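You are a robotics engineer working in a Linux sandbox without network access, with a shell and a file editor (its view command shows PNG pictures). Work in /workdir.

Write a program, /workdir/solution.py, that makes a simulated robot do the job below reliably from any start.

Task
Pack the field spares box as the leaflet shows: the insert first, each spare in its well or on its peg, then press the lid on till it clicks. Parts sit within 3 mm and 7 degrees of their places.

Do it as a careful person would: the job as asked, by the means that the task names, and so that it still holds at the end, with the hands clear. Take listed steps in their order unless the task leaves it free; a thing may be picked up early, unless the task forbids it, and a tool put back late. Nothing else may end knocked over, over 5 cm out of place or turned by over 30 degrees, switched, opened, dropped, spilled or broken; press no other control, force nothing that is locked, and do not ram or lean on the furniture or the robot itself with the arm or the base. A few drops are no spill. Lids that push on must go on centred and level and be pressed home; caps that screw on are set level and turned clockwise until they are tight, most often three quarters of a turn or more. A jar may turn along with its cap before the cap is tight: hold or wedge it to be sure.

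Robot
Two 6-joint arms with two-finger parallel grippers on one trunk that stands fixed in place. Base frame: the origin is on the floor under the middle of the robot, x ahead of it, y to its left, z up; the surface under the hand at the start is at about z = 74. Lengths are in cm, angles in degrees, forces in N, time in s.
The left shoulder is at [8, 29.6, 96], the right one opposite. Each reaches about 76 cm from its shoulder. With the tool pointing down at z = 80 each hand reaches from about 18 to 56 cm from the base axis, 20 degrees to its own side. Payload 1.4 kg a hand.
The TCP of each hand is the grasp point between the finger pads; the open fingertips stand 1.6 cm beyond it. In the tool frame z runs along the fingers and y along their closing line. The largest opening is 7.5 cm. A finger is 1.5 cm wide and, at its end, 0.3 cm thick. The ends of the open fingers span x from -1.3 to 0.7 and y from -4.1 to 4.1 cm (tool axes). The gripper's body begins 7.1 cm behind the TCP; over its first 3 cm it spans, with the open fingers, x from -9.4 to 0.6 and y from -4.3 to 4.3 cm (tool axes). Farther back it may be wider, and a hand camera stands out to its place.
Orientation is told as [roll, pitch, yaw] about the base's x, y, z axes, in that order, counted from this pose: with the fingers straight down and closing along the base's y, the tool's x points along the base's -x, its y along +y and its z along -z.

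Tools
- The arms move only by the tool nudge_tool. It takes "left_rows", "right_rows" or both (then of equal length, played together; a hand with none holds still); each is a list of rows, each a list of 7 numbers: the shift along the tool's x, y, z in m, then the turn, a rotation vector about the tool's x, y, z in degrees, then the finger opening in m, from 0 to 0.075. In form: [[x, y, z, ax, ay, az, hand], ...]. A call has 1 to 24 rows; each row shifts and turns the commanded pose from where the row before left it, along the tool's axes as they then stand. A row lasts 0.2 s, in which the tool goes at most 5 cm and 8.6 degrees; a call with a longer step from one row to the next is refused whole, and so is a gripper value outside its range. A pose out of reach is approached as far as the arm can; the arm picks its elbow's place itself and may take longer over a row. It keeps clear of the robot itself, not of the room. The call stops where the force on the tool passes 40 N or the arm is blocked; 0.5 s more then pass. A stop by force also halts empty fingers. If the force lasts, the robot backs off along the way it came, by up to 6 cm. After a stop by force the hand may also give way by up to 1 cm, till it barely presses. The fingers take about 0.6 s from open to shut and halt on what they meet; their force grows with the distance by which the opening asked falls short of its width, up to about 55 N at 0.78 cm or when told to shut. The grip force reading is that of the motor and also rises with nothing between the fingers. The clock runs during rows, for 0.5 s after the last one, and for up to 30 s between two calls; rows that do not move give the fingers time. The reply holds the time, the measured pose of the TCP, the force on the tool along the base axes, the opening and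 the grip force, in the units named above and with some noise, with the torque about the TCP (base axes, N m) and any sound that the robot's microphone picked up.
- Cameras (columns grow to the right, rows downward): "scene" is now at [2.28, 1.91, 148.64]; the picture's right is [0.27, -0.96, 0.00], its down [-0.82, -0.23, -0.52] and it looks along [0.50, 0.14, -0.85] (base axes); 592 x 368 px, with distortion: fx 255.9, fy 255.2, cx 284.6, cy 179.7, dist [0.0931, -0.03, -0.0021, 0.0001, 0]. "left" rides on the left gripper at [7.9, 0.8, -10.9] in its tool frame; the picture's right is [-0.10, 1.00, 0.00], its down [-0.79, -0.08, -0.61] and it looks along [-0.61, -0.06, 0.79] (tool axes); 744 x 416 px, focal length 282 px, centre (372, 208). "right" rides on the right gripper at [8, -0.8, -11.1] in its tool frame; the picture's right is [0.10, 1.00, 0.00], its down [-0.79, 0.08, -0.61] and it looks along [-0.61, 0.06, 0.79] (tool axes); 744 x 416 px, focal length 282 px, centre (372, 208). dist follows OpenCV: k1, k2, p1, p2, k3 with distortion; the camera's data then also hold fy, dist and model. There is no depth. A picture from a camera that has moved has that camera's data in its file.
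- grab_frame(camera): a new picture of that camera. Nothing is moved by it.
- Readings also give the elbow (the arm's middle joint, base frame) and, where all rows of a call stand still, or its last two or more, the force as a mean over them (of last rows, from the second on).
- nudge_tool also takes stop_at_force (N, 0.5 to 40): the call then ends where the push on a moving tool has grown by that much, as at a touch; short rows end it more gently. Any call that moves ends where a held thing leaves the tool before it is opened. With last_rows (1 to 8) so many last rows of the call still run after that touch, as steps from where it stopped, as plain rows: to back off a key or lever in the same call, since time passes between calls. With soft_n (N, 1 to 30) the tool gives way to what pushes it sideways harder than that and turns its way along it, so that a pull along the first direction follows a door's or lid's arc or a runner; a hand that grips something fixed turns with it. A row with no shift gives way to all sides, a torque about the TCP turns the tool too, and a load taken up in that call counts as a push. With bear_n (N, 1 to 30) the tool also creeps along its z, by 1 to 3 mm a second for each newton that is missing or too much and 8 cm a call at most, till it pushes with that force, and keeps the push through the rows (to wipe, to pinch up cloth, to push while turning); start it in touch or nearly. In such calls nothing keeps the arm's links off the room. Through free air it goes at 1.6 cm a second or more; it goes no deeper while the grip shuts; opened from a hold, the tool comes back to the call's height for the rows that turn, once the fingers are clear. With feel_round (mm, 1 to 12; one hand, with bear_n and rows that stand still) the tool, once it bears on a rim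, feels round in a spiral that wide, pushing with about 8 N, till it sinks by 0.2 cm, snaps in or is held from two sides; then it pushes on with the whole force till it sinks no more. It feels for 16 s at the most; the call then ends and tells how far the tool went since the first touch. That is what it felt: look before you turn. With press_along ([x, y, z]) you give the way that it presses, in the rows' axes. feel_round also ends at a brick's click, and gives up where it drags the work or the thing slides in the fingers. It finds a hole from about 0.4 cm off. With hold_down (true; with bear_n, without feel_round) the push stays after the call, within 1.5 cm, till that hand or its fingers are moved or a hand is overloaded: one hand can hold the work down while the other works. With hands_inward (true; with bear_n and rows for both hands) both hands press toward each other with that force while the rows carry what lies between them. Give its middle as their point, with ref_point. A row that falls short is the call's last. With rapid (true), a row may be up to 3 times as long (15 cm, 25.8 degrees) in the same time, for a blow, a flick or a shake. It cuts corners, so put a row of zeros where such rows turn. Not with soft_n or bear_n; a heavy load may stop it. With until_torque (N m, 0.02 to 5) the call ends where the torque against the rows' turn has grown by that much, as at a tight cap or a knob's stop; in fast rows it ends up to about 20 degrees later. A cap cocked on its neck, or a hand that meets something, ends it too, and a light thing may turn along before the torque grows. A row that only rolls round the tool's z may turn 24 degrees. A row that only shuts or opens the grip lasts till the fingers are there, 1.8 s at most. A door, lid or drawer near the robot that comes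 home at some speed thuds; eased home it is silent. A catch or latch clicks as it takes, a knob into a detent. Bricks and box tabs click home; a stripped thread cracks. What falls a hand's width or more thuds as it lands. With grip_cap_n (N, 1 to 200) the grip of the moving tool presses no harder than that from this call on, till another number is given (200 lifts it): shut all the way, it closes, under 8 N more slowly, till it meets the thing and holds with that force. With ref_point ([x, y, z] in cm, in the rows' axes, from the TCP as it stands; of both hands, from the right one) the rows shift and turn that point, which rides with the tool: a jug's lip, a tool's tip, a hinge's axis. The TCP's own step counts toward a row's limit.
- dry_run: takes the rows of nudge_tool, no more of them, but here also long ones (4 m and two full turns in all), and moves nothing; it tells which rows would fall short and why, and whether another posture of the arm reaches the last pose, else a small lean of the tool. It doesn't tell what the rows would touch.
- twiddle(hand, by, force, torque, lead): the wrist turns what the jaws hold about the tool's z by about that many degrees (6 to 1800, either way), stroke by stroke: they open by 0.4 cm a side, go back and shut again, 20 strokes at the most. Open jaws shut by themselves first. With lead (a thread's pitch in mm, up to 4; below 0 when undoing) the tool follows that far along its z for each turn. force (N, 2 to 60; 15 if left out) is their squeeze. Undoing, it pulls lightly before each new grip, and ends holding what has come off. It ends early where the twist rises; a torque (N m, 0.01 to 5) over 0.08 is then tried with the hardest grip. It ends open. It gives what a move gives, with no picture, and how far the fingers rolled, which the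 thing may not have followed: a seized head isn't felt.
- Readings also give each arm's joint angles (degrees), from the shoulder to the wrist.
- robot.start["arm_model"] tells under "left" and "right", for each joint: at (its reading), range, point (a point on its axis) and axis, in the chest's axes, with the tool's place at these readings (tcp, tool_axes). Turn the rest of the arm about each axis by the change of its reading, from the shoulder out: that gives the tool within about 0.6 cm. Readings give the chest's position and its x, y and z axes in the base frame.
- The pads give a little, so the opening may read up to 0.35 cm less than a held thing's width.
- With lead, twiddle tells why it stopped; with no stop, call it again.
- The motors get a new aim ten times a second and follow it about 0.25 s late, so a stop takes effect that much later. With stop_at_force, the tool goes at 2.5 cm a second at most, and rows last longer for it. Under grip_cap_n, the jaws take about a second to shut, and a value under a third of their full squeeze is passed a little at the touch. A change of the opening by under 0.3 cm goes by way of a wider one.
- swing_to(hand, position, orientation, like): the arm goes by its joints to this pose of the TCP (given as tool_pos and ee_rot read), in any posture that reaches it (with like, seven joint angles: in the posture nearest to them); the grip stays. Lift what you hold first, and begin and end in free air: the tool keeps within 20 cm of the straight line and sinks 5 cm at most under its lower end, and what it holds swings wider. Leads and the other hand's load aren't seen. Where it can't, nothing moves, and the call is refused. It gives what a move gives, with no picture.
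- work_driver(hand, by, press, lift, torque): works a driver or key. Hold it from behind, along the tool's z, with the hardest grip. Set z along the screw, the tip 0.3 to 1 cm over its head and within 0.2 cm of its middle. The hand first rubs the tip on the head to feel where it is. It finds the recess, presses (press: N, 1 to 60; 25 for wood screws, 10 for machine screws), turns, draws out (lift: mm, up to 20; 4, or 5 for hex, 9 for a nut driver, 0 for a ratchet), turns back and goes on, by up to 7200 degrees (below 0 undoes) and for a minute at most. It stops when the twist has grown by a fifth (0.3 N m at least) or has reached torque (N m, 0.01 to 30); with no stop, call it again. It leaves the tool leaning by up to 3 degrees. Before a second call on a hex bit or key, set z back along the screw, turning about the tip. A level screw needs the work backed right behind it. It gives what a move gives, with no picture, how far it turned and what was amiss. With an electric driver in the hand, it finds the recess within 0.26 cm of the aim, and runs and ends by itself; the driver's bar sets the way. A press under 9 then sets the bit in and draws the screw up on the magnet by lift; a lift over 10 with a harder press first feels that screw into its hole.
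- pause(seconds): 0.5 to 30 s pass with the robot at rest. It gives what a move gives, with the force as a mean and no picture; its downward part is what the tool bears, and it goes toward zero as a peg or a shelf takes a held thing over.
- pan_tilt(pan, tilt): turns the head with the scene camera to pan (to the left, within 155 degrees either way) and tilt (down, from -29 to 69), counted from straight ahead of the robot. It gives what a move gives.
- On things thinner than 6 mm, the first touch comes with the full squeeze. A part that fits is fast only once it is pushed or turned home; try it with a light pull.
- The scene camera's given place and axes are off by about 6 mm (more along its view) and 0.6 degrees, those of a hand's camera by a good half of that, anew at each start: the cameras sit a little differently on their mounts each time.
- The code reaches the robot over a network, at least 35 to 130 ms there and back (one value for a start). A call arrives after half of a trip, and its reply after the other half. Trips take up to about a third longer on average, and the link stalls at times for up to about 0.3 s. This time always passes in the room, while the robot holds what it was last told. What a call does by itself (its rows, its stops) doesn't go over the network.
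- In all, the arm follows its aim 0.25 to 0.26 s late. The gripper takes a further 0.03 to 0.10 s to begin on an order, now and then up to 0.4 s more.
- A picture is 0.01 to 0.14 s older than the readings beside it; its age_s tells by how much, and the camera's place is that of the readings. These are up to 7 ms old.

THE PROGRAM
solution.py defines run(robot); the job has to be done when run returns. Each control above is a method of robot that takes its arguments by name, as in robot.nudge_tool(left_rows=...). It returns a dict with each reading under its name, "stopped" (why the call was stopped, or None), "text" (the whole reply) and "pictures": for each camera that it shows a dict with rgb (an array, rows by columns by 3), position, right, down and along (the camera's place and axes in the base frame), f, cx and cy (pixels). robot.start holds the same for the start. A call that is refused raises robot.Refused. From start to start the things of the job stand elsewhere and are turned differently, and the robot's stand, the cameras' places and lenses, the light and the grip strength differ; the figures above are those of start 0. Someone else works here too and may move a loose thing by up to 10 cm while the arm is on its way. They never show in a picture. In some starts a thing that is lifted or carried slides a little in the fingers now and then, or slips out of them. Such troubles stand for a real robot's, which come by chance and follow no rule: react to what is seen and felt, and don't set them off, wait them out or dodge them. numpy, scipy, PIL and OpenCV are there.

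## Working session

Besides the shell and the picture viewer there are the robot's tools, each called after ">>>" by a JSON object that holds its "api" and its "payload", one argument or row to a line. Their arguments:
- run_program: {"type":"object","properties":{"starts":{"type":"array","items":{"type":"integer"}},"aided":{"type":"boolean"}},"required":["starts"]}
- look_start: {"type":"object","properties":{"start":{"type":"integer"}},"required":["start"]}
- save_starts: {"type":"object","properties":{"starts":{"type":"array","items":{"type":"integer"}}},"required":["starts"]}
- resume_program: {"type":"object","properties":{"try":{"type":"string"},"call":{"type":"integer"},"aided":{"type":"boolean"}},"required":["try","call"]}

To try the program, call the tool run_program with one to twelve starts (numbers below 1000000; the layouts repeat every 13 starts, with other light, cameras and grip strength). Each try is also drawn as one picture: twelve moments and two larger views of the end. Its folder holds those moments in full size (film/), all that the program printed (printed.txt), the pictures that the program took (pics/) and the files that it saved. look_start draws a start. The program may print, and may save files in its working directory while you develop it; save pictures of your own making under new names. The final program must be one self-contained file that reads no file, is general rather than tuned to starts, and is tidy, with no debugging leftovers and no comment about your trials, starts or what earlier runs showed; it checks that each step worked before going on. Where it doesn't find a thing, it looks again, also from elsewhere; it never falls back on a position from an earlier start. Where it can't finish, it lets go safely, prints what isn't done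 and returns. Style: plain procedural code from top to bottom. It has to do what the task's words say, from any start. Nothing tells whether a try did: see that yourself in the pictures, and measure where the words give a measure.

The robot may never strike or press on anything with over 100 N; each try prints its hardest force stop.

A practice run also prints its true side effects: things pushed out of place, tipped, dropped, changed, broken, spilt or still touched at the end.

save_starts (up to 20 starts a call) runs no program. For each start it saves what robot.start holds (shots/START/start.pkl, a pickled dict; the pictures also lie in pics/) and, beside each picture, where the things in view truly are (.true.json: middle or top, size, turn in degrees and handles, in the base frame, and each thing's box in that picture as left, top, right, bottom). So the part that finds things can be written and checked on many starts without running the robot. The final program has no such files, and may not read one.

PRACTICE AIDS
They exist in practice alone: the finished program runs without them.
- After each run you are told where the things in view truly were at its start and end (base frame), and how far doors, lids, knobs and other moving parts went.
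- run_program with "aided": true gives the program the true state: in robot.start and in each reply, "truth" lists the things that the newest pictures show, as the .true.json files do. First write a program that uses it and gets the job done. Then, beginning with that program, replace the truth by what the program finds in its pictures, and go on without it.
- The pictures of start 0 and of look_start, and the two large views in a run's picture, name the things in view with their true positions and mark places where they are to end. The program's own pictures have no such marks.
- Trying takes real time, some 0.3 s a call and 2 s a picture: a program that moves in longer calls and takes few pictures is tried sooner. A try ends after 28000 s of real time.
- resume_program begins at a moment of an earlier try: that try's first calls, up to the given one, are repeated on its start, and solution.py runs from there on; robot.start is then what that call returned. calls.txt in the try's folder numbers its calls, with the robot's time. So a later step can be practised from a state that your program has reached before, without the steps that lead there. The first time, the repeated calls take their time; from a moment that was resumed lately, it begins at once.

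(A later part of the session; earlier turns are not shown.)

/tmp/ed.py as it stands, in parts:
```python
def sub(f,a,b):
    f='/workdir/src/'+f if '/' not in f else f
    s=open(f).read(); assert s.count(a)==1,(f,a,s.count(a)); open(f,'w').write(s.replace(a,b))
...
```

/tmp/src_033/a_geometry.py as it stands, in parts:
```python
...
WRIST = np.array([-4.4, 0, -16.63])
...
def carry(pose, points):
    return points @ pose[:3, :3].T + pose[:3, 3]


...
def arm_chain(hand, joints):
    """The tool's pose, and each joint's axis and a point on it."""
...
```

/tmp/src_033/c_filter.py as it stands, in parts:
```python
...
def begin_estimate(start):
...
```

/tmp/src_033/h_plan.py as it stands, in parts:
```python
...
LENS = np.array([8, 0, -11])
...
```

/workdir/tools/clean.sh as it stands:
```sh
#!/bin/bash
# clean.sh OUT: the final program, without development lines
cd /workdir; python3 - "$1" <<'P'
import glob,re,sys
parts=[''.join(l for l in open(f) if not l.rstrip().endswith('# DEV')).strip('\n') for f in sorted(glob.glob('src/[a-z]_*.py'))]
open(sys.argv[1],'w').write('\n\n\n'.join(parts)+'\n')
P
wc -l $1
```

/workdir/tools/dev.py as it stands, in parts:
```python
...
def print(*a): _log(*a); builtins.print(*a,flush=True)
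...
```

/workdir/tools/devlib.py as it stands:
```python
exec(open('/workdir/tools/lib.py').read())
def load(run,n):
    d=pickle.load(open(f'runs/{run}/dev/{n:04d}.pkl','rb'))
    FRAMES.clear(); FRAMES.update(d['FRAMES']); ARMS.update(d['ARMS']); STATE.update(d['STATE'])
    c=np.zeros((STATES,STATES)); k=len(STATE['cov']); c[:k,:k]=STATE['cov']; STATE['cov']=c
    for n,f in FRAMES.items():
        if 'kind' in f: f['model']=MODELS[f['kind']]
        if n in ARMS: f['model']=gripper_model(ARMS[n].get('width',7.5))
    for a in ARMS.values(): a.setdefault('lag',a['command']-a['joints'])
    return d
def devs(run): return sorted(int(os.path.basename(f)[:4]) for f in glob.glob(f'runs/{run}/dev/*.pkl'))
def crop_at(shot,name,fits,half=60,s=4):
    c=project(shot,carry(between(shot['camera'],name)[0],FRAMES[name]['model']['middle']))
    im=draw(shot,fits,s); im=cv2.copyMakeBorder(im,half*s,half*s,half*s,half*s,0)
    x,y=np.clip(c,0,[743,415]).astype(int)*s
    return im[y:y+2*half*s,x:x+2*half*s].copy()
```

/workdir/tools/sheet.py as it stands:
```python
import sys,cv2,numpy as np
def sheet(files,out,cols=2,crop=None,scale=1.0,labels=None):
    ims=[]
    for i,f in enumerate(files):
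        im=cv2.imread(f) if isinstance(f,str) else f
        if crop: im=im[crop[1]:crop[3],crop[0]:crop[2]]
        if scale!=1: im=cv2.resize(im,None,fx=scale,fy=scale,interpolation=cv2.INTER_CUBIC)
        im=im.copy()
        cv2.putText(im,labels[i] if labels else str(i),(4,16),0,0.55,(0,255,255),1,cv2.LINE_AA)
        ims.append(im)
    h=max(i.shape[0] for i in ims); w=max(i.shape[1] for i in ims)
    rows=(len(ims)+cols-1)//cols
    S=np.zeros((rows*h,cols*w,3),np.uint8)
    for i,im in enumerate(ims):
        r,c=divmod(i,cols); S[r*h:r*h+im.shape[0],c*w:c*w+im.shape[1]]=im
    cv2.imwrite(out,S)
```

```bash
cd /workdir && sed -n 1,135p src/h_plan.py
```

```text
# ---------------------------------------------------------------- choosing grips
# A grip is told by its yaw and tilt in the thing's axes. A spare that lies on its side is
# stood up by a steep tilt, or is first gripped from above (tilt 90) and laid down elsewhere.

TILTS = (0, 8, -8, 16, 24, 30, 36, 42, 47, 51, 53, 55, 57, 59, 61, -36, -40, -44, 90)
# Styles of grip: yaw, width, height of the fingertips above the thing's foot, and cost.
# The higher grips keep the hand's camera off the table at the end of the arm's reach.
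GRIPS = {'pot': [(0, 3.6, 1.45, 0), (0, 3.6, 2.1, 3)], 'oil': [(0, 2.55, 1.45, 0), (0, 2.55, 1.9, 3)],
         'reel': [(0, 4.2, 1.45, 0), (0, 4.2, 2.0, 3)], 'primer': [(0, 2.15, 0.85, 0), (0, 2.0, 1.45, 8)],
         'filter': [(0, 1.5, 1.45, 0), (0, 1.5, 2.0, 3)], 'nut': [(0, 1.8, 0.45, 0), (0, 1.8, 0.9, 5)],
         'sprocket': [(0, 3.3, 0.4, 0), (0, 3.3, 0.7, 5)], 'lid': [(0, 1.35, 1.3, 1), (90, 6.0, 1.3, 0)],
         'insert': [(0, 0.95, 2.0, 1), (180, 0.95, 2.0, 1), (90, 3.35, 2.0, 0), (270, 3.35, 2.0, 0)]}
RELEASE = 0.7
LENS = np.array([8, 0, -11])
# The wrist and the hand's camera stay this far ahead of the trunk's axis.
WRIST_BERTH, LENS_BERTH = 24, 19.5
# The primer is held by its hard base, so it is let go this far above the floor of its well.
DROP = {'primer': 0.55}


@functools.lru_cache(maxsize=None)
def hand_points(hand, opening):
    """Spheres (centre and radius, tool axes) that outline the fingers, with a margin behind them,
    the gripper and its camera."""
    depths = np.r_[np.arange(1.55, -3, -0.35), np.arange(-3.3, -7.2, -0.75)]
    _, back, front, thick = (np.interp(-depths, -np.array(FINGER)[:, 0], column) for column in np.array(FINGER).T)
    back -= 0.4 * (depths < 0)
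    points = [[x, side * (opening / 2 + y), z, 0]
              for z, x0, x1, y1 in zip(depths, back, front, thick) for side in (1, -1)
              for x, y in [(x0, 0), (x1, 0)] + [(x, y1) for x in np.linspace(x0, x1, int((x1 - x0) / 0.8) + 2)]]
    points += [[x, y * half, z, 0.5] for x in np.linspace(-8.9, 0.2, 7) for y in np.linspace(-1, 1, 6)
               for z, half in ((-7.6, 3.9), (-9.6, 3.9), (-11.5, 5))]
    camera = [[x, 0.8 * SIDE[hand], z, radius] for x, z, radius in ((8, -11, 1.4), (9, -12.2, 1.2), (5, -13, 1.4))]
    return np.array(points + camera + [[-9.4, y, -8.1, 1.7] for y in (-2.5, 0, 2.5)] + [[-4.4, 0, -15, 5]])


def all_but(name):
    """The models of all other things, each with its pose."""
    return [(FRAMES[other]['model'], where(other)) for other in things() if other != name]


def solids_near(centre, placed):
    """The solids (planes in the room's axes) of these placed models near a point, and last the table."""
    solids = []
    for model, pose in placed:
        normals = model['planes'][..., :3] @ pose[:3, :3].T
        planes = np.tile([0.0, 0.0, 0.0, -99.0], (len(normals), 16, 1))
        planes[:, :normals.shape[1]] = np.dstack([normals, model['planes'][..., 3] - normals @ pose[:3, 3]])
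        solids.append(planes[(planes @ np.r_[centre, 1]).max(1) < 18])
    return np.vstack(solids + [np.tile([0.0, 0.0, 1.0, -TABLE], (1, 16, 1))]).astype(np.float32)


def clearance(spheres, poses, solids, floor=-np.inf):
    """The least distance between the solids and the spheres at any of these poses, lifted to the floor if below it."""
    centres = np.vstack([carry(pose, spheres[:, :3]) for pose in poses])
    radii = np.tile(spheres[:, 3], len(poses))
    centres[:, 2] = np.maximum(centres[:, 2], floor)
    low = centres[:, 2] - radii < TRAVEL_HEIGHT - 1
    points = np.c_[centres[low], np.ones(low.sum())].astype(np.float32)
    distances = np.tensordot(solids, points, (2, 1)).max(1).min(0, initial=9)
    return (distances - radii[low]).min(initial=9)


def site(kind, pose, placed):
    """What the hand has to mind when it is on a thing at this pose among these placed models."""
    centre = pose[:3, 3]
    farthest = np.vstack([centre] + [carry(at, model['creases'][:, :3]) for model, at in placed]).max(0)
    return dict(kind=kind, pose=pose, solids=solids_near(centre, placed), surveyed=farthest[:2] + [4, 1.5],
                own=solids_near(centre, [(MODELS[kind], pose)])[:-1], known={})


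@functools.lru_cache(maxsize=None)
def grips_on(kind, style, tilt):
    """The tool's poses in a thing's axes for a style of grip, all round the thing, and their yaws."""
    lowest = (np.array([[0.72, 1.55], [-0.43, 1.55]]) - PAD[::2]) @ [np.sin(np.radians(tilt)), np.cos(np.radians(tilt))]
    pads = 0, INSERT['rib'][1] * (kind == 'insert'), style[2] + lowest.max()
    yaws = style[0] + np.arange(0, 360, MODELS[kind]['symmetry'] if kind in LARGE else 5 if 45 < tilt < 90 else 15)
    return np.array([tool_pose(pads, yaw, tilt) @ shift(*-PAD) for yaw in yaws]), yaws


def above(hand, poses, height):
    """One pose or many, raised by this height; from 6 cm on they are also drawn in toward the shoulder."""
    poses = poses.copy()
    poses[..., :2, 3] -= unit(poses[..., :2, 3] - [6, 30 * SIDE[hand]]) * max(0, height - 6) * 0.6
    poses[..., 2, 3] += height
    return poses


def overhead(hand, tool, pose):
    """The tool pose from which the hand comes down on a thing at this pose."""
    return above(hand, tool, TRAVEL_HEIGHT + 0.3 - pose[2, 3])


def posture_costs(hand, tools, place):
    """How awkward it is for the arm to come down to each of these tool poses; infinite if it cannot."""
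    poses = np.array([tools, above(hand, tools, 3), overhead(hand, tools, place['pose'])])
    angles = angles_for(hand, poses)
    off_trunk = np.minimum(poses[-1, :, 0] @ np.r_[WRIST, 1] - WRIST_BERTH, tools[:, 0] @ np.r_[LENS, 1] - LENS_BERTH)
    room = room_to_limits(angles).min(0)
    straightness = (62 / (angles[:2, :, 2].mean(0) - np.degrees(FOREARM_BEND))) ** 2 - 1
    cramped = 2 * (1 - room / 14).clip(0) ** 2 + (angles[0, :, 5] / 110) ** 2
    costs = cramped + straightness.clip(0) + (4 - off_trunk).clip(0)
    level = (tools[:, 2, 2] < -0.45) & (np.abs(tools[:, 2, 1]) < (0.5 if place['kind'] in LARGE else 0.14))
    return np.where((room > 2.5) & (off_trunk > 0) & level, costs, np.inf)


def crowding_cost(hand, tool, openings, place):
    """How closely the hand passes other things on its way down to this tool pose; infinite if blocked."""
    spheres = hand_points(hand, openings[0])
    least = clearance(spheres, [tool], place['solids'])
    if least < -0.15 or clearance(spheres, [tool], place['own']) < 0.05:
        return np.inf
    floor = carry(tool, PAD)[2] + 0.2
    gap = min(clearance(spheres, [above(hand, tool, height) for height in (0, 1.2, 3)], place['solids'], floor),
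              clearance(hand_points(hand, openings[1]), [tool], place['solids'], floor))
    if gap < -0.3:
        return np.inf
    centres = carry(tool, spheres[:, :3])
    unknown = (centres[:, :2] + spheres[:, 3:] - place['surveyed'])[centres[:, 2] - spheres[:, 3] < TABLE + 13]
    brushing = max(0.05 - least, -0.05 - gap)
    return 9 * max(0, 1 - gap / 0.8) ** 2 + (brushing > 0) * (30 + 100 * brushing) + unknown.max(initial=0)


def best_approach(place, hand, style, tilt, spare):
    """The cheapest way to have the hand on a thing with this much opening to spare: cost and grip."""
    kind, key = place['kind'], (hand, style, tilt, spare)
    openings = min(OPEN, style[1] + spare), style[1]
    if key not in place['known']:
        (grips, yaws), best = grips_on(kind, style, tilt), (np.inf, None)
        costs = posture_costs(hand, place['pose'] @ grips, place)
        if kind == 'nut' and spare != RELEASE:
            costs += (((yaws + 30) % 60 - 30) / 15) ** 2
        for k in np.argsort(costs):
```

```bash
cd /workdir && cat tools/ov.py | head -30; export OMP_NUM_THREADS=1; python3 tools/ov.py 033_start41,813 033_start41,818 033_start41,819 033_start41,851 && echo ok
```

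```text
# ov.py run,n ... : overlays in a 2-column sheet
exec(open('/workdir/tools/devlib.py').read())
ims=[]; S=float(os.environ.get('S',1.25))
for a in sys.argv[1:]:
    run,n=a.split(','); d=load(run,int(n)); shot=digest(d['camera'],d['picture'])
    im=draw(shot,{k:f for k,f in shot['fits'].items() if not k.endswith('tray')},2)
    im=cv2.resize(im,(int(744*S),int(416*S)),interpolation=cv2.INTER_AREA); cv2.putText(im,a,(5,18),0,.55,(0,255,255),1); ims.append(im)
    print(a,' '.join(f"{k}:{shot['status'].get(k,'-')[0]} e{f['edge_match']:.2f} c{f['colour_match']:.1f} s{f['surprise']:.0f} d{f['distinct']} sh{f['share']:.2f};" for k,f in shot['fits'].items() if f and not k.endswith('tray')))
if len(ims)%2: ims.append(ims[0]*0)
cv2.imwrite('view/a.png',np.vstack([np.hstack(ims[i:i+2]) for i in range(0,len(ims),2)]))
033_start41,813 left:- e0.84 c0.0 s0 d121 sh1.00; lid:s e0.80 c0.8 s6 d175 sh0.94;
033_start41,818 box:h e0.81 c0.0 s6 d17 sh0.06; lid:m e0.31 c0.3 s5 d166 sh0.90;
033_start41,819 box:h e0.74 c0.0 s8 d17 sh0.06; lid:m e0.28 c0.4 s4 d172 sh0.90;
033_start41,851 box:h e0.97 c0.0 s3 d16 sh0.06; lid:s e0.94 c0.6 s0 d158 sh0.88;
ok
```

View /workdir/view/a.png

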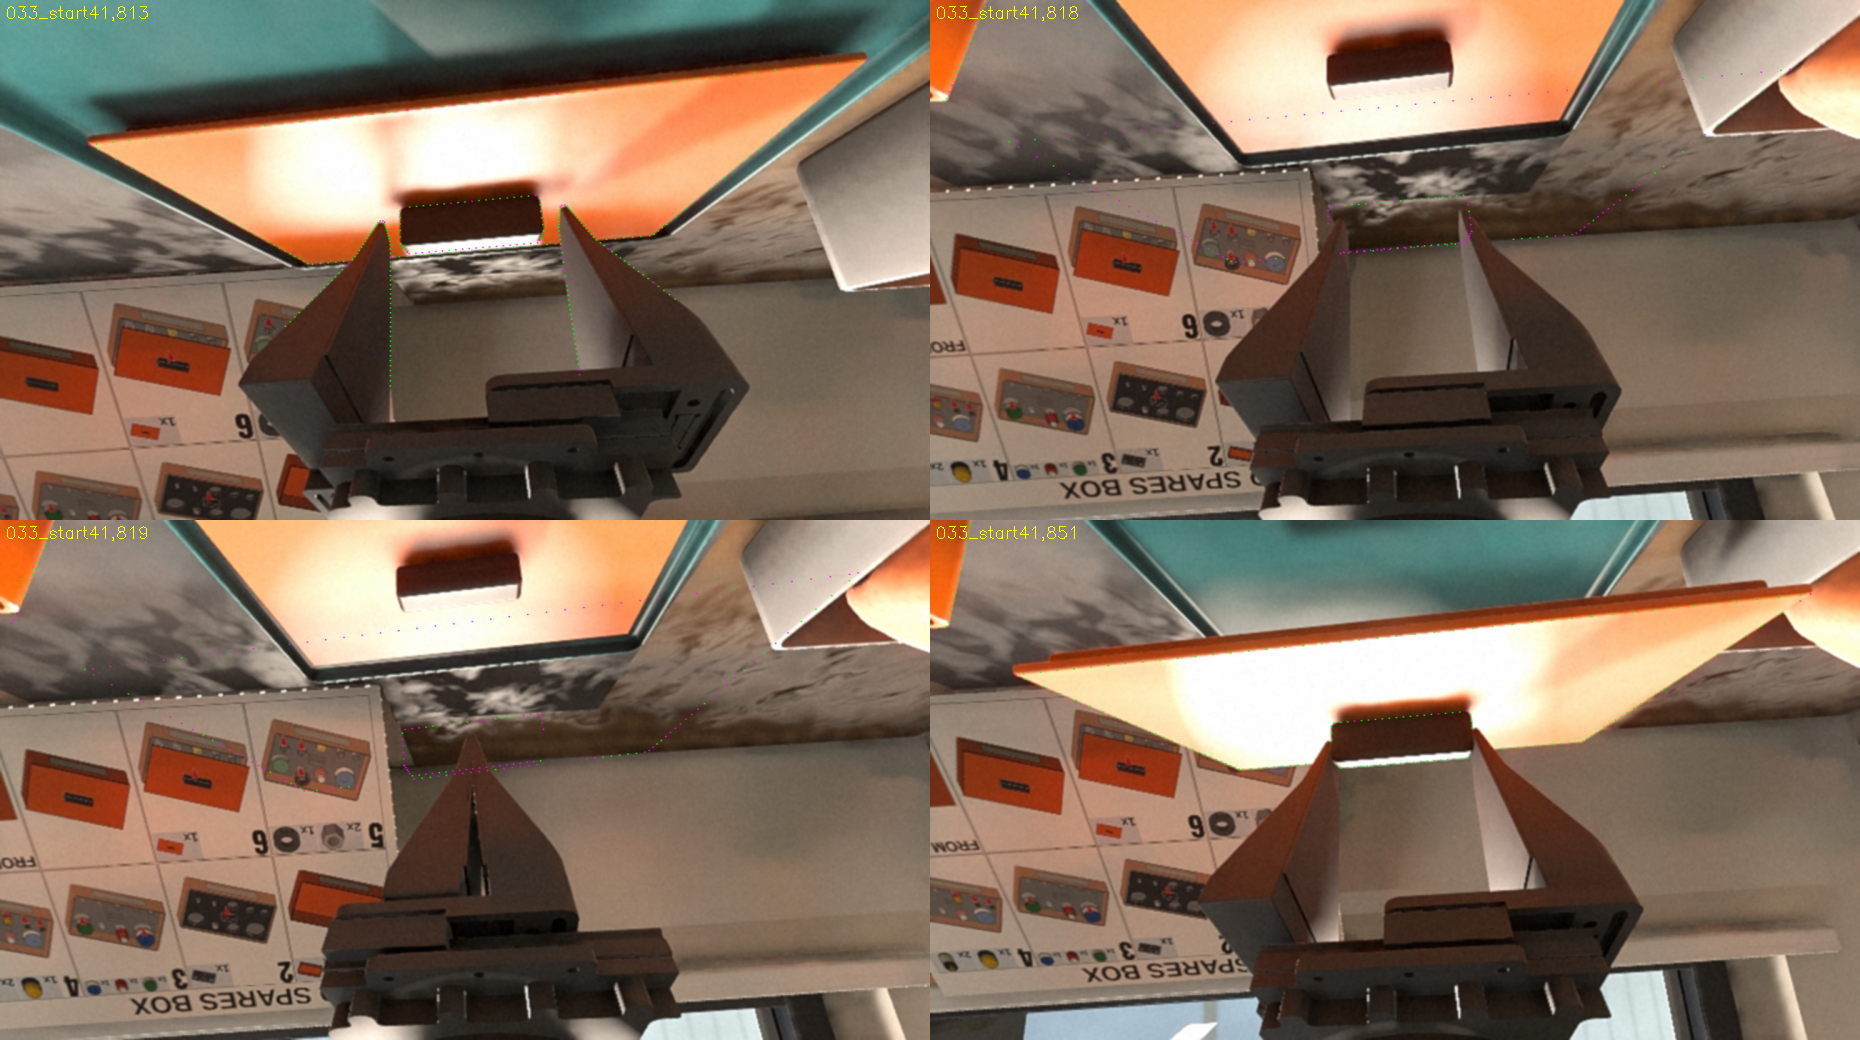

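```bash
cd /workdir && export OMP_NUM_THREADS=1 && cat > /tmp/t20.py <<'E'
exec(open('/workdir/tools/lib.py').read())
import glob
rows=[]
for f in sorted(glob.glob('/workdir/runs/0[23]*/calls.pkl')):
    run=f.split('/')[-2]
    if int(run[:3])<29: continue
    try: L=pickle.load(open(f,'rb'))
    except Exception as e: continue
    s=int(run.split('start')[1].split('_')[0])
    d=pickle.load(open(f'shots/{s%13}/start.pkl','rb')); begin_estimate(d)
    for n,k,kw,r,cmd in L:
        if k!='nudge_tool': continue
        h='left' if 'left_rows' in kw else 'right'
        T=arm_chain(h,cmd[h])[0]
        w=carry(T,WRIST); c=carry(T,LENS); p=T[:3,3]
        bad="robot's body" in r['text']
        if bad or (c[0]<21.5 and p[2]<84): rows.append((bad,run,n,h,p,w,c,np.array(r[h+'_elbow']),T))
for b,run,n,h,p,w,c,e,T in rows:
    if b: print(run,n,h,'tcp',p.round(1),'wrist',w.round(1),'cam',c.round(1),'elbow',e.round(0))
ok=[r for r in rows if not r[0]]
ok.sort(key=lambda r:r[6][0]); seen=set()
print('fine:')
for b,run,n,h,p,w,c,e,T in ok:
    key=(run,n//40)
    if key in seen: continue
    seen.add(key); print(run,n,h,'tcp',p.round(1),'wrist',w.round(1),'cam',c.round(1),'elbow',e.round(0))
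    if len(seen)>22: break
E
python3 /tmp/t20.py
```

```text
032_start31 731 left tcp [26.2 -5.5 75.1] wrist [28.6 -5.4 92.2] cam [17.7 -1.8 85. ] elbow [ 17.  13. 115.]
032_start32 954 left tcp [25.6 -5.3 76. ] wrist [24.6 -2.4 92.9] cam [17.2  3.  82.8] elbow [ 13.  17. 119.]
032_start35 863 left tcp [ 24.  -13.2  74.8] wrist [ 27.9 -11.2  91.5] cam [ 16.9 -17.   85.8] elbow [ 17.   9. 111.]
032_start35 884 left tcp [ 24.1 -13.1  74.8] wrist [ 26.5 -13.1  91.9] cam [ 14.9 -12.9  84.8] elbow [ 16.   9. 111.]
033_start45 729 left tcp [26.  -5.  75.9] wrist [24.6 -2.4 92.9] cam [17.4  3.  82.7] elbow [ 13.  17. 119.]
033_start48 807 left tcp [ 24.3 -13.   77.2] wrist [ 26.3 -11.1  94.1] cam [33.5 -5.6 83.9] elbow [ 16.   9. 112.]
fine:
032_start35 887 left tcp [ 24.2 -13.6  78.4] wrist [ 26.3 -13.2  95.5] cam [ 14.8 -13.1  88.3] elbow [ 16.   9. 111.]
032_start35 861 left tcp [ 24.4 -14.2  77.8] wrist [ 28.2 -11.8  94.4] cam [ 17.2 -17.6  88.9] elbow [ 17.  10. 112.]
032_start32 957 left tcp [26.  -6.3 80.2] wrist [24.3 -3.1 97. ] cam [17.3  2.  86.6] elbow [ 13.  17. 119.]
033_start45 732 left tcp [26.5 -5.2 79.8] wrist [25.1 -2.1 96.7] cam [18.   3.1 86.4] elbow [ 13.  17. 119.]
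032_start31 734 left tcp [26.9 -5.5 77.4] wrist [29.  -5.3 94.4] cam [18.2 -1.6 87. ] elbow [ 17.  13. 115.]
032_start32 896 left tcp [26.  -5.9 75.8] wrist [26.5 -4.8 93. ] cam [18.3  1.6 84.2] elbow [ 15.  14. 117.]
032_start36 308 right tcp [30.6 12.5 80.8] wrist [28.2 11.3 97.8] cam [19.1 10.2 87.7] elbow [ 17. -11. 113.]
032_start36 274 right tcp [30.6 12.8 79.6] wrist [28.5 12.  96.6] cam [19.2 10.5 86.7] elbow [ 17. -10. 113.]
032_start31 698 left tcp [26.5 -6.1 75.1] wrist [31.2 -6.4 91.6] cam [19.3 -2.6 86.1] elbow [ 19.  12. 113.]
032_start37 258 left tcp [27.6 10.1 76.1] wrist [29.8  8.2 93.1] cam [20.1 15.  86.3] elbow [ 17.  20. 119.]
033_start48 828 left tcp [ 24.6 -12.7  74.9] wrist [ 25.6 -14.7  91.9] cam [20.4 -4.3 84.7] elbow [ 16.   8. 110.]
032_start37 346 right tcp [27.6  0.6 79.3] wrist [28.9  1.  96.4] cam [20.8 -6.5 88.6] elbow [ 16. -16. 118.]
032_start35 435 left tcp [31.  15.1 75.5] wrist [29.1 16.4 92.6] cam [20.8 20.6 82.6] elbow [ 15.  25. 121.]
032_start35 441 left tcp [31.2 15.  75.9] wrist [29.4 16.3 93. ] cam [21.1 20.6 83.1] elbow [ 15.  25. 121.]
032_start32 985 right tcp [26.8 -5.3 76.5] wrist [30.5 -2.7 93.1] cam [ 21.3 -11.1  87.5] elbow [ 18. -17. 117.]
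```

```bash
cd /workdir && export OMP_NUM_THREADS=1 OPENBLAS_NUM_THREADS=1 && python3 - <<'E'
exec(open('/tmp/ed.py').read())
sub('h_plan.py','''LENS = np.array([8, 0, -11])
# The wrist and the hand's camera stay this far ahead of the trunk's axis.
WRIST_BERTH, LENS_BERTH = 24, 19.5
''','''# The hand's camera and the far end of the gripper's body (tool axes).
BULGES = np.array([[8, 0, -11, 1], [-9.4, 0, -9, 1]])
# The wrist and these bulges stay this far ahead of the trunk's axis.
WRIST_BERTH, BULGE_BERTH = 24, 20
''')
sub('h_plan.py','''    off_trunk = np.minimum(poses[-1, :, 0] @ np.r_[WRIST, 1] - WRIST_BERTH, tools[:, 0] @ np.r_[LENS, 1] - LENS_BERTH)
''','''    off_trunk = np.minimum(poses[-1, :, 0] @ np.r_[WRIST, 1] - WRIST_BERTH,
                           (tools[:, 0] @ BULGES.T).min(1) - BULGE_BERTH)
''')
E
grep -n "LENS" src/*.py; tools/mk.sh tools/dev.py && (timeout 560 python3 tools/plan_test.py 0 1 2 3 4 5 6 > /tmp/pa2.txt 2>&1 & timeout 560 python3 tools/plan_test.py 7 8 9 10 11 12 > /tmp/pb2.txt 2>&1; wait); cat /tmp/pa2.txt /tmp/pb2.txt
```

```text
2088 solution.py
0 9s 15 14 ins:l16/1 pot:r55/13(38,-0)>l36/7 oil:l42/7 ree:l47/9 pri:r53/6(33,-0)>l16/1 fil:l-8/2 fil:r16/6(33,-5)>l8/3 nut:l8/2 nut:r0/7(28,0)>l0/4 spr:l24/5 lid:l36/5
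1 8s 15 14 ins:l16/3 pot:r42/6(33,20)>l-8/2 oil:r16/7(33,10)>l30/4 ree:l36/8 pri:r24/6(33,15)>l16/3 fil:l36/4 fil:l30/6 nut:l8/3 nut:l55H/24(33,-0)>l0/3 spr:l16/4 lid:l36/7
2 8s 15 14 ins:l16/1 pot:l36/7 oil:r0/5(33,0)>l24/2 ree:l36/8 pri:l16/1 fil:l-8/2 fil:l16/3 nut:r-8/6(33,-5)>l8/2 nut:r51/9(28,0)>l0/4 spr:l53/11(38,0)>l16/4 lid:l36/5
3 9s 15 14 ins:l8/1 pot:l57/7(28,5)>l-8/2 oil:l30/4 ree:l36/7 pri:r47/5(33,-10)>l16/1 fil:r24/6(33,-5)>l-8/3 fil:r30/6(28,-5)>l0/2 nut:r36/5 nut:r24/7 spr:l16/3 lid:l36/5
4 10s 16 14 ins:l16/4 pot:l36/7 oil:l8/1 ree:l47/9(28,-5)>l0/5 pri:l55/17(38,-5)>l24/2 fil:l-8/2 fil:r59/8(33,-5)>l8/3 nut:l0/2 nut:l30/4 spr:r24/6(33,0)>l0/3 lid:l55/8(28,0)>l0/2
5 9s 16 14 ins:l0/2 pot:l-8/2 oil:l42/4(38,-0)>l8/0 ree:r8/8(38,-0)>l0/5 pri:l30/5 fil:l-8/4 fil:r30/3 nut:r51/8(38,-5)>l16/3 nut:r-8/8(33,-15)>l30/5 spr:l51/8(33,-5)>l0/3 lid:l36/5
6 8s 13 14 ins:l24/3 pot:l-8/5 oil:l36/6 ree:l47/9 pri:l30/10 fil:l36/5 fil:l30/5 nut:l36/5 nut:l8/3 spr:l0/5 lid:l47/14(28,-5)>r-8/8(28,-15)>l24/4
7 8s 15 14 ins:l8/2 pot:r0/5(28,-0)>l-8/2 oil:r36/7(33,5)>l0/3 ree:l36/7 pri:r53/9(38,-0)>l24/3 fil:l59/10(38,-5)>l36/4 fil:l30/5 nut:l8/3 nut:l0/3 spr:l16/5 lid:l36/7
8 8s 15 14 ins:l16/2 pot:l51/14 oil:r8/5(33,-10)>l24/2 ree:r47/11(33,15)>l-8/7 pri:l16/1 fil:l36/8(33,0)>l0/3 fil:r0/6(33,0)>l8/3 nut:l16/4 nut:l30/6 spr:l30/6 lid:l30/4
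9 9s 16 14 ins:l8/2 pot:l42/7 oil:r55/7(33,10)>l8/1 ree:r36/8(33,10)>l0/5 pri:r-40/6(33,-15)>l24/2 fil:l-8/2 fil:r53/7(33,-0)>l8/3 nut:l30/5 nut:r53/17(38,-5)>l30/5 spr:l24/8 lid:l36/5
10 8s 14 14 ins:l0/2 pot:r36/7 oil:r24/2 ree:r24/8(33,-0)>l0/5 pri:r16/1 fil:l-8/3 fil:l47/7(38,-20)>r8/3 nut:l24/4 nut:l30/5 spr:r51/8(33,0)>l0/3 lid:l30/5
11 10s 16 14 ins:l0/2 pot:r24/5(28,5)>l-8/1 oil:l42/5(33,-10)>l16/1 ree:r0/8(28,0)>l0/5 pri:r53/7(38,-5)>l24/2 fil:l59/10(33,-15)>l30/4 fil:l24/4 nut:l36/7 nut:l30/6 spr:r24/7 lid:l36/5
12 5s 12 14 ins:l16/1 pot:l36/7 oil:l24/3 ree:l47/10 pri:l16/1 fil:l-8/3 fil:l8/3 nut:l16/4 nut:l0/4 spr:r53/17(38,-0)>l16/4 lid:l42/6
```

View /workdir/start0/pics/000_scene.png

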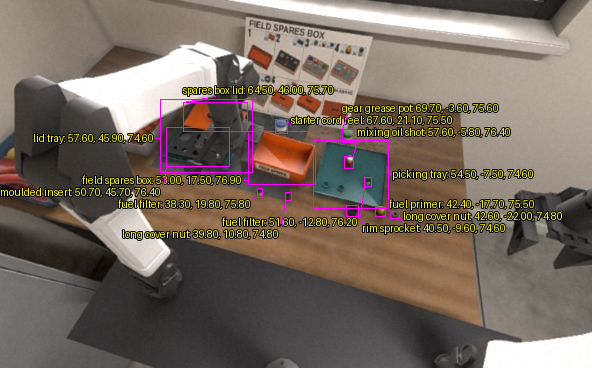

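View /workdir/runs/033_start45/film.png

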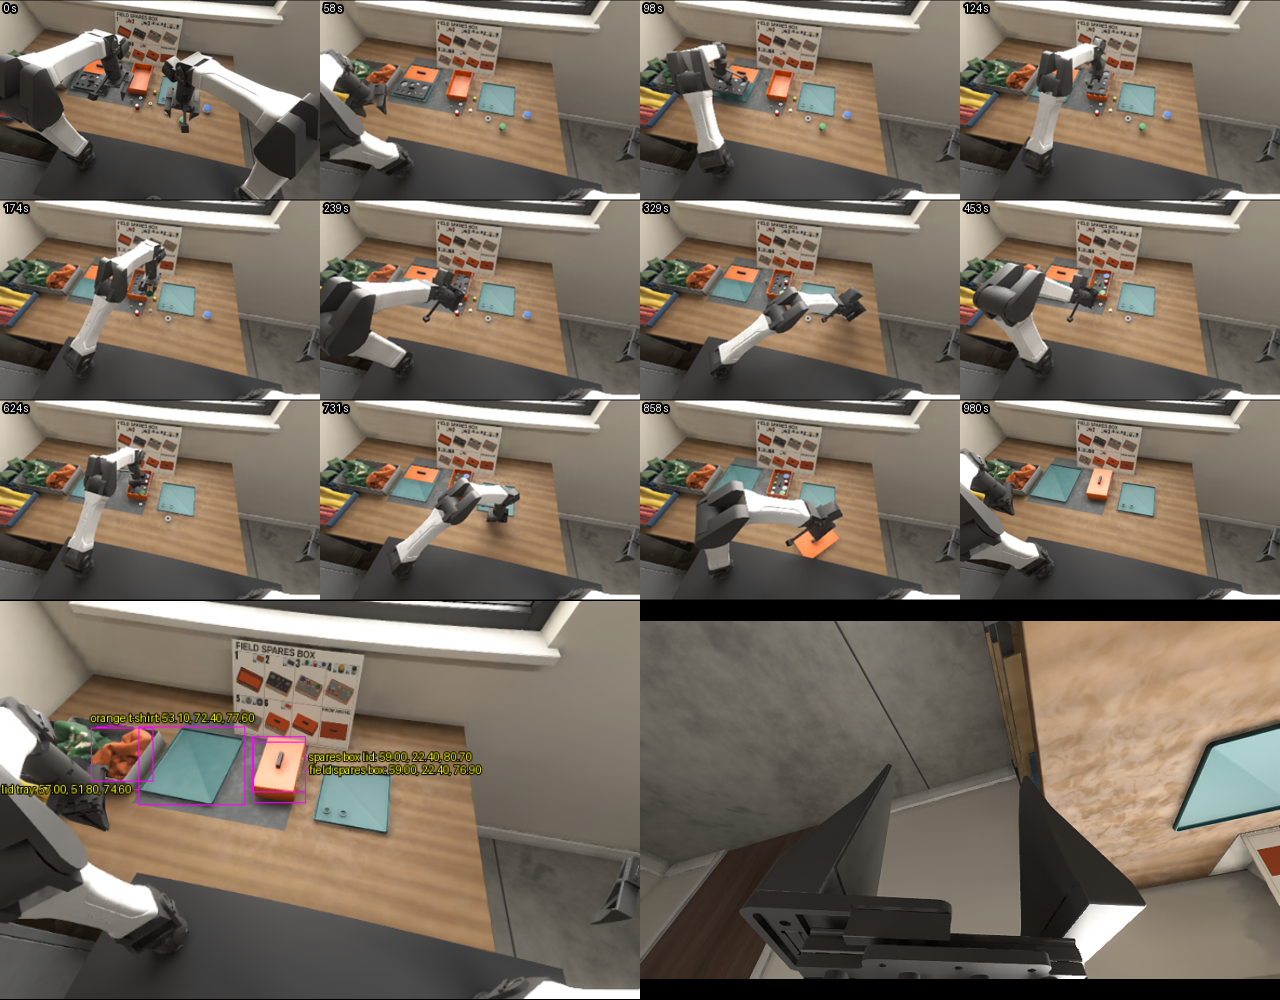

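```bash
cd /workdir && tools/clean.sh /tmp/clean.py && sed -n 1,365p /tmp/clean.py
```

```text
1991 /tmp/clean.py
"""Pack the field spares box: the insert, the nine spares, then the lid.

Lengths are in cm and joint angles in degrees; poses are 4 x 4 matrices.
Outline models of the things are fitted to every picture. A Kalman filter joins
the fits into one estimate of the things, the cameras and the arms' errors.
"""
import functools
import itertools

import cv2
import numpy as np
from scipy.spatial import ConvexHull
from scipy.spatial.transform import Rotation

# ---------------------------------------------------------------- geometry

TABLE = 74.0
TRAY_FLOOR = 0.4
SIDE = {'left': 1, 'right': -1}
DOWN = np.diag([-1.0, 1.0, -1.0, 1.0])
JOINT_LOW = np.array([-148, -88, 2, -88, 2, -118])
JOINT_HIGH = np.array([173, 118, 175, 88, 178, 118])
UPPER_ARM, FOREARM, FOREARM_BEND = 26.4, np.hypot(24.5, 6), np.arctan2(6, 24.5)
WRIST = np.array([-4.4, 0, -16.63])


def unit(v):
    return v / (np.linalg.norm(v, axis=-1, keepdims=True) + 1e-12)


def shift(x=0.0, y=0.0, z=0.0):
    pose = np.eye(4)
    pose[:3, 3] = x, y, z
    return pose


def turn(axis, degrees):
    return as_pose(np.r_[0, 0, 0, np.eye(3)['xyz'.index(axis)] * np.radians(degrees)])


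def as_pose(step):
    """The pose for a shift and a rotation vector (radians)."""
    pose = shift(*step[:3])
    pose[:3, :3] = cv2.Rodrigues(np.array(step[3:], float))[0]
    return pose


def as_step(pose):
    return np.r_[pose[:3, 3], Rotation.from_matrix(pose[:3, :3]).as_rotvec()]


def inverse(pose):
    back = np.eye(4)
    back[:3, :3] = pose[:3, :3].T
    back[:3, 3] = -pose[:3, 3] @ pose[:3, :3]
    return back


def carry(pose, points):
    return points @ pose[:3, :3].T + pose[:3, 3]


def adjoint(pose):
    """Turns a small step in a pose's own axes into a twist in its parent's."""
    matrix = np.zeros((6, 6))
    matrix[:3, :3] = matrix[3:, 3:] = pose[:3, :3]
    matrix[:3, 3:] = np.cross(pose[:3, 3], pose[:3, :3].T).T
    return matrix


def heading(pose):
    return np.degrees(np.arctan2(pose[1, 0], pose[0, 0]))


def lean(pose):
    return np.degrees(np.arccos(np.clip(pose[2, 2], -1, 1)))


def tool_pose(position, yaw, tilt):
    """Fingers down, leaning by tilt toward yaw, with the camera on the near side."""
    return shift(*position) @ turn('z', yaw) @ turn('y', -tilt) @ DOWN


def arm_chain(hand, joints):
    """The tool's pose, and each joint's axis and a point on it."""
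    side = SIDE[hand]
    axes = np.array([[0, 0, -side], [0, 1, 0], [0, 1, 0], [0, 1, 0], [side, 0, 0], [0, 0, side]], float)
    links = [(6, 30 * side, 96), (2, 0, 0), (0, 0, UPPER_ARM), (24.5, 0, 6), (0, 0, -7.4), (0, 0, 0)]
    angles = np.radians(joints - np.array([0, 0, 90, 90, 90, 0]))
    pose, points = np.eye(4), np.zeros((6, 3))
    for j in range(6):
        pose = pose @ as_pose(np.r_[links[j], axes[j] * angles[j]])
        axes[j], points[j] = pose[:3, :3] @ axes[j], pose[:3, 3]
    return pose @ DOWN @ shift(*-WRIST), axes, points


def joints_for(hand, poses):
    """Joint angles for one tool pose or an array of them; NaN beyond the arm's length."""
    side = SIDE[hand]
    x_axis, y_axis, z_axis, place = (poses[..., :3, k] for k in range(4))
    wrist = place + WRIST[0] * x_axis + WRIST[2] * z_axis - [6, 30 * side, 96]
    azimuth = np.arctan2(wrist[..., 1], wrist[..., 0])
    cos, sin = np.cos(azimuth), np.sin(azimuth)
    out_z = cos * z_axis[..., 0] + sin * z_axis[..., 1]
    across_x, across_y, across_z = (cos * a[..., 1] - sin * a[..., 0] for a in (x_axis, y_axis, z_axis))
    pitch = np.arctan2(-out_z, -z_axis[..., 2])
    out = np.hypot(wrist[..., 0], wrist[..., 1]) - 2 + 7.4 * np.sin(pitch)
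    up = wrist[..., 2] + 7.4 * np.cos(pitch)
    fold = (out ** 2 + up ** 2 - UPPER_ARM ** 2 - FOREARM ** 2) / (2 * UPPER_ARM * FOREARM)
    bend = np.arccos(np.where(np.abs(fold) < 1, fold, np.nan))
    shoulder = np.arctan2(out, up) - np.arctan2(FOREARM * np.sin(bend), UPPER_ARM + FOREARM * np.cos(bend))
    elbow = bend + FOREARM_BEND
    return np.degrees(np.stack([
        -side * azimuth, shoulder, elbow, np.pi + pitch - shoulder - elbow,
        np.pi / 2 + side * np.arcsin(np.clip(across_z, -1, 1)),
        side * np.arctan2(-across_x, across_y)], axis=-1))


# ---------------------------------------------------------------- models
# A model has creases (points with their direction and, if rounded, the normals of their two faces times the
# radius), skin (points with their normal, colour and whether the surface is curved) and convex solids (planes).

ANY, ORANGE, RED, YELLOW, GREEN, BLUE, TEAL, PALE, DARK, GREY = range(10)
# Hue, half its range, then the ranges of saturation and brightness, for each colour from ORANGE on.
COLOURS = [(17, 11, 0.5, 1, 0.35, 1), (3, 10, 0.55, 1, 0.2, 1), (49, 9, 0.5, 1, 0.2, 1), (118, 30, 0.15, 1, 0.2, 1),
           (222, 20, 0.2, 1, 0.25, 1), (178, 28, 0.15, 1, 0.15, 1), (0, 180, 0, 0.42, 0.35, 1),
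           (0, 180, 0, 1, 0, 0.24), (0, 180, 0, 0.27, 0, 1)]
BOX = dict(length=21.0, width=12.6, height=5.8, wall=0.27, floor=0.29, bevel=0.165, corner=0.41)
INSERT = dict(length=20.1, width=11.7, foot=0.4, well=0.3, under=0.03, top=1.5, peg=2.8, taper=(0.17, 0.1),
              rib=(0, -0.3, 3.38, 0.98, 4.0), bevel=0.17)
LID = dict(length=21.0, width=12.6, plug=0.6, under=0.85, top=0.92, bevel=0.12, handle=(0, 0, 5.93, 1.37, 2.7),
           handle_bevel=0.26)
# Each spare's seat in the leaflet's order: kind, x and y on the insert, radius of the well or peg.
SEATS = [
    ('pot', 7.2, 2.8, 1.86), ('oil', -1.8, 3.4, 1.36), ('reel', -7.0, 2.6, 2.16),
    ('primer', -0.4, -3.6, 1.16), ('filter', -8.0, -3.4, 0.81), ('filter', -4.6, -3.4, 0.81),
    ('nut', 4.0, -3.4, 0.42), ('nut', 7.8, -3.4, 0.42), ('sprocket', 2.6, 3.4, 0.75)]
ON_PEG = ('nut', 'sprocket')
# Turned shapes from the foot up: radius, height, and the colour up to the next point.
PROFILES = {
    'pot': [(1.8, 0.11, PALE), (1.8, 2.2, GREEN), (1.75, 3.2, GREEN), (0, 3.2, ANY)],
    'oil': [(1.3, 0.1, RED), (1.29, 2.71, RED), (1.16, 2.85, RED), (0.85, 3.12, PALE), (0.83, 4.0, PALE),
            (0, 4.0, ANY)],
    'reel': [(2.07, 0.08, BLUE), (2.07, 0.42, PALE), (2.08, 2.79, BLUE), (2.07, 3.1, BLUE), (0, 3.1, ANY)],
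    'primer': [(1.1, 0.06, DARK), (1.07, 1.43, ANY), (1.02, 1.43, YELLOW), (0.98, 2.24, YELLOW), (0.85, 2.66, YELLOW),
               (0.65, 2.94, YELLOW), (0.29, 3.07, YELLOW), (0, 3.11, ANY)],
    'filter': [(0.74, 0.05, DARK), (0.74, 0.48, PALE), (0.74, 2.39, DARK), (0.7, 2.89, GREY), (0.25, 2.89, ANY),
               (0.2, 3.7, ANY), (0, 3.7, ANY)],
    'sprocket': [(1.65, 0, DARK), (1.65, 1.3, GREY), (0.81, 1.3, DARK), (0, 1.3, ANY)]}
NUT = dict(flats=1.71, height=1.6, hole=0.48)
# A finger from its tip back: z, its two edges along x, and its thickness.
FINGER = [(1.55, -0.43, 0.72, 0.24), (-1.05, -2.4, 0.72, 0.67), (-4.4, -4.8, 0.72, 2.0), (-7.1, -7.0, 0.72, 2.1)]
OPEN = 7.5


def new_model():
    return dict(creases=[], skin=[], solids=[])


def spread(start, end, step):
    """Evenly spaced points between two ends."""
    count = max(1, round(np.linalg.norm(np.subtract(end, start)) / step))
    return start + np.outer((np.arange(count) + 0.5) / count, np.subtract(end, start))


def circle(count):
    angle = np.arange(count) * 2 * np.pi / count
    return np.c_[np.cos(angle), np.sin(angle), np.zeros(count)]


def rectangle(x, y, length, width, z):
    return np.array([[x + a * length / 2, y + b * width / 2, z] for a, b in ((1, 1), (-1, 1), (-1, -1), (1, -1))])


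def add_line(model, start, end, step, faces=np.zeros(6)):
    points = spread(start, end, step)
    model['creases'].append(np.c_[points, np.tile(np.r_[unit(np.subtract(end, start)), faces], (len(points), 1))])


def add_outline(model, corners, step, bevel=0.0, out=1, up=1):
    """A level outline, rounded off toward its outer (or inner) side and its top (or underside)."""
    for start, end in zip(corners, np.roll(corners, -1, axis=0)):
        add_line(model, start, end, step, bevel * np.r_[np.cross(unit(end - start), [0, 0, out]), 0, 0, up])


def add_uprights(model, foot, height, step, bevel):
    sides = np.cross(unit(foot - np.roll(foot, 1, axis=0)), [0, 0, 1])
    for corner, before, after in zip(foot, sides, np.roll(sides, -1, axis=0)):
        add_line(model, corner, corner + [0, 0, height], step, bevel * np.r_[before, after])


def add_circle(model, centre, radius):
    ring = circle(int(np.clip(radius * 24, 12, 36)))
    model['creases'].append(np.c_[centre + radius * ring, np.cross([0, 0, 1], ring), np.zeros((len(ring), 6))])


def add_skin(model, points, normals, colour, curved=False):
    ones = np.ones((len(points), 1))
    model['skin'].append(np.c_[points, ones * normals, ones * colour, ones * curved])


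def add_face(model, corners, colour, step):
    """Colour samples on a rectangle whose corners run anticlockwise seen from outside."""
    along, across = corners[1] - corners[0], corners[3] - corners[0]
    points = spread(corners[0], corners[1], step)[:, None] + spread(np.zeros(3), across, step)
    add_skin(model, points.reshape(-1, 3), unit(np.cross(along, across)), colour)


def add_solid(model, corners):
    model['solids'].append(np.unique(ConvexHull(corners).equations.round(6), axis=0))
    model.setdefault('corners', []).append(corners)


def add_prism(model, foot, height, colour, step, bevel=0.0):
    top = foot + [0, 0, height]
    add_solid(model, np.r_[foot, top])
    add_outline(model, foot, step, bevel, up=-1)
    add_outline(model, top, step, bevel)
    add_uprights(model, foot, height, step, bevel)
    for k in range(len(foot)):
        add_face(model, np.array([foot[k - 1], foot[k], top[k], top[k - 1]]), colour, 3 * step)


def add_turned(model, profile, x=0.0, y=0.0):
    ring, last = circle(36), None
    for (r0, z0, colour), (r1, z1, _) in zip(profile, profile[1:]):
        slope = unit(np.array([z1 - z0, r0 - r1]))
        if last is None or colour != last[1] or slope @ last[0] < 0.8:
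            add_circle(model, [x, y, z0], r0)
        last = slope, colour
        for r, z in spread((r0, z0), (r1, z1), 0.25):
            add_skin(model, [x, y, z] + r * ring, slope[0] * ring + [0, 0, slope[1]], colour, slope[0] > 0.1)
        if z1 > z0 + 0.1:
            add_solid(model, np.r_[[x, y, z0] + r0 * ring[::3], [x, y, z1] + r1 * ring[::3]])


def finished(model, symmetry):
    """Packs a model into arrays. It looks the same after a turn by symmetry degrees (0: any turn)."""
    planes = np.tile([0.0, 0.0, 0.0, -1.0], (len(model['solids']), max(map(len, model['solids'])), 1))
    for k, solid in enumerate(model['solids']):
        planes[k, :len(solid)] = solid
    corners = np.vstack(model['corners'])
    low, high = corners.min(0), corners.max(0)
    middle = (low + high) / 2
    return dict(creases=np.vstack(model['creases']), skin=np.vstack(model['skin'] or [np.zeros((0, 8))]),
                planes=planes, size=high - low, middle=middle, symmetry=symmetry,
                radius=np.linalg.norm(corners - middle, axis=1).max())


def box_model():
    model = new_model()
    length, width, height, wall, floor, bevel, corner = BOX.values()
    outer = rectangle(0, 0, length, width, 0)
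    inner = rectangle(0, 0, length - 2 * wall, width - 2 * wall, floor)
    outer_top, inner_top = outer + [0, 0, height], inner + [0, 0, height - floor]
    add_outline(model, outer, 0.5, bevel, up=-1)
    add_outline(model, outer_top, 0.5, bevel)
    add_outline(model, inner_top, 0.5, bevel, out=-1)
    add_outline(model, inner, 0.5)
    add_uprights(model, outer, height, 0.3, corner)
    for k in range(4):
        add_solid(model, np.array([c[j] for c in (outer, outer_top, inner_top, inner) for j in (k - 1, k)]))
        add_face(model, np.array([inner[k], inner[k - 1], inner_top[k - 1], inner_top[k]]), ORANGE, 2)
        if k % 2 == 0:
            add_face(model, np.array([outer[k - 1], outer[k], outer_top[k], outer_top[k - 1]]), ORANGE, 2)
    add_face(model, inner, ORANGE, 2)
    return finished(model, 180)


def insert_model():
    model = new_model()
    length, width, under, top, peg = (INSERT[key] for key in ('length', 'width', 'under', 'top', 'peg'))
    add_prism(model, rectangle(0, 0, length, width, under), top - under, DARK, 0.5)
    add_face(model, rectangle(0, 0, length, width, top), GREY, 1.5)
    add_prism(model, rectangle(*INSERT['rib'][:4], top), INSERT['rib'][4] - top, DARK, 0.4, INSERT['bevel'])
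    for kind, x, y, radius in SEATS:
        if kind in ON_PEG:
            down, inward = INSERT['taper']
            profile = [(radius, top, ANY), (radius, peg - down, ANY), (radius - inward, peg, ANY), (0, peg, ANY)]
            add_turned(model, profile, x, y)
        else:
            add_circle(model, [x, y, top], radius)
    return finished(model, 360)


def lid_model():
    model = new_model()
    length, width, under, top = LID['length'], LID['width'], LID['under'], LID['top']
    add_prism(model, rectangle(0, 0, length, width, under), top - under, ORANGE, 0.5, LID['bevel'])
    add_face(model, rectangle(0, 0, length, width, top), ORANGE, 1.5)
    plug = rectangle(0, 0, length - 2 * BOX['wall'], width - 2 * BOX['wall'], 0)
    add_solid(model, np.r_[plug, plug + [0, 0, under]])
    add_prism(model, rectangle(*LID['handle'][:4], top), LID['handle'][4] - top, DARK, 0.3, LID['handle_bevel'])
    return finished(model, 180)


def tray_model(length, width, rings=()):
    model = new_model()
    outer = rectangle(0, 0, length, width, 0)
    inner = rectangle(0, 0, length - 1, width - 1, TRAY_FLOOR)
    outer_top, inner_top = outer + [0, 0, 1.2], inner + [0, 0, 1.2 - TRAY_FLOOR]
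    for outline in (outer, outer_top - [0, 0, 0.1], inner):
        add_outline(model, outline, 0.7)
    for k in range(4):
        add_solid(model, np.array([c[j] for c in (outer, outer_top, inner_top, inner) for j in (k - 1, k)]))
        add_skin(model, spread(inner_top[k - 1], inner_top[k], 1.5) * [1.02, 1.02, 1], [0, 0, 1], TEAL)
    add_solid(model, np.r_[inner, inner - [0, 0, TRAY_FLOOR]])
    for x, y in rings:
        add_turned(model, [(1.1, TRAY_FLOOR, ANY), (1.1, 1.2, ANY), (0, 1.2, ANY)], x, y)
    if rings:
        add_face(model, inner, TEAL, 3)
    return finished(model, 360 if rings else 180)


def nut_model():
    model = new_model()
    flats, height, hole = NUT.values()
    add_prism(model, carry(turn('z', 30), circle(6)) * flats / np.sqrt(3), height, ANY, 0.2)
    add_circle(model, [0, 0, height], hole)
    add_skin(model, circle(12) * (hole + flats / 2) / 2 + [0, 0, height], [0, 0, 1], GREY)
    return finished(model, 60)


def turned_model(profile):
    model = new_model()
    add_turned(model, profile)
    return finished(model, 0)


def finger_sections(opening, side):
    return np.array([[[x, side * (opening / 2 + y), z]
                      for x, y in ((back, 0), (front, 0), (front, thick), (back, thick))]
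                     for z, back, front, thick in FINGER])


def gripper_model(opening):
    model = new_model()
    for side in (1, -1):
        sections = finger_sections(opening, side)
        add_outline(model, sections[0], 0.15)
        for k in range(len(sections) - 1):
            add_solid(model, sections[k:k + 2].reshape(-1, 3))
            if k < 2:
                add_line(model, sections[k, 0], sections[k + 1, 0], 0.2)
                add_line(model, sections[k, 2], sections[k + 1, 2], 0.2)
    add_solid(model, np.r_[rectangle(-4.4, 0, 10, 11, -6.6), rectangle(-4.4, 0, 10, 11, -14)])
    return finished(model, 360)


def all_models():
    models = {kind: turned_model(profile) for kind, profile in PROFILES.items()}
    models.update(box=box_model(), insert=insert_model(), lid=lid_model(), nut=nut_model())
    models['lid tray'] = tray_model(23.7, 28.7)
    models['picking tray'] = tray_model(21.7, 21.7, [(-7.25, -7.25), (-2.35, -7.25)])
    return models


MODELS = all_models()


# ---------------------------------------------------------------- the estimate
# Frames hang on one another: a thing on the room, on the box or on a hand; a
# hand on its arm's foot; a camera on its hand. Each has six error states, and
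# each arm sixteen more: joint offsets, flex under its weight and gear play.
```

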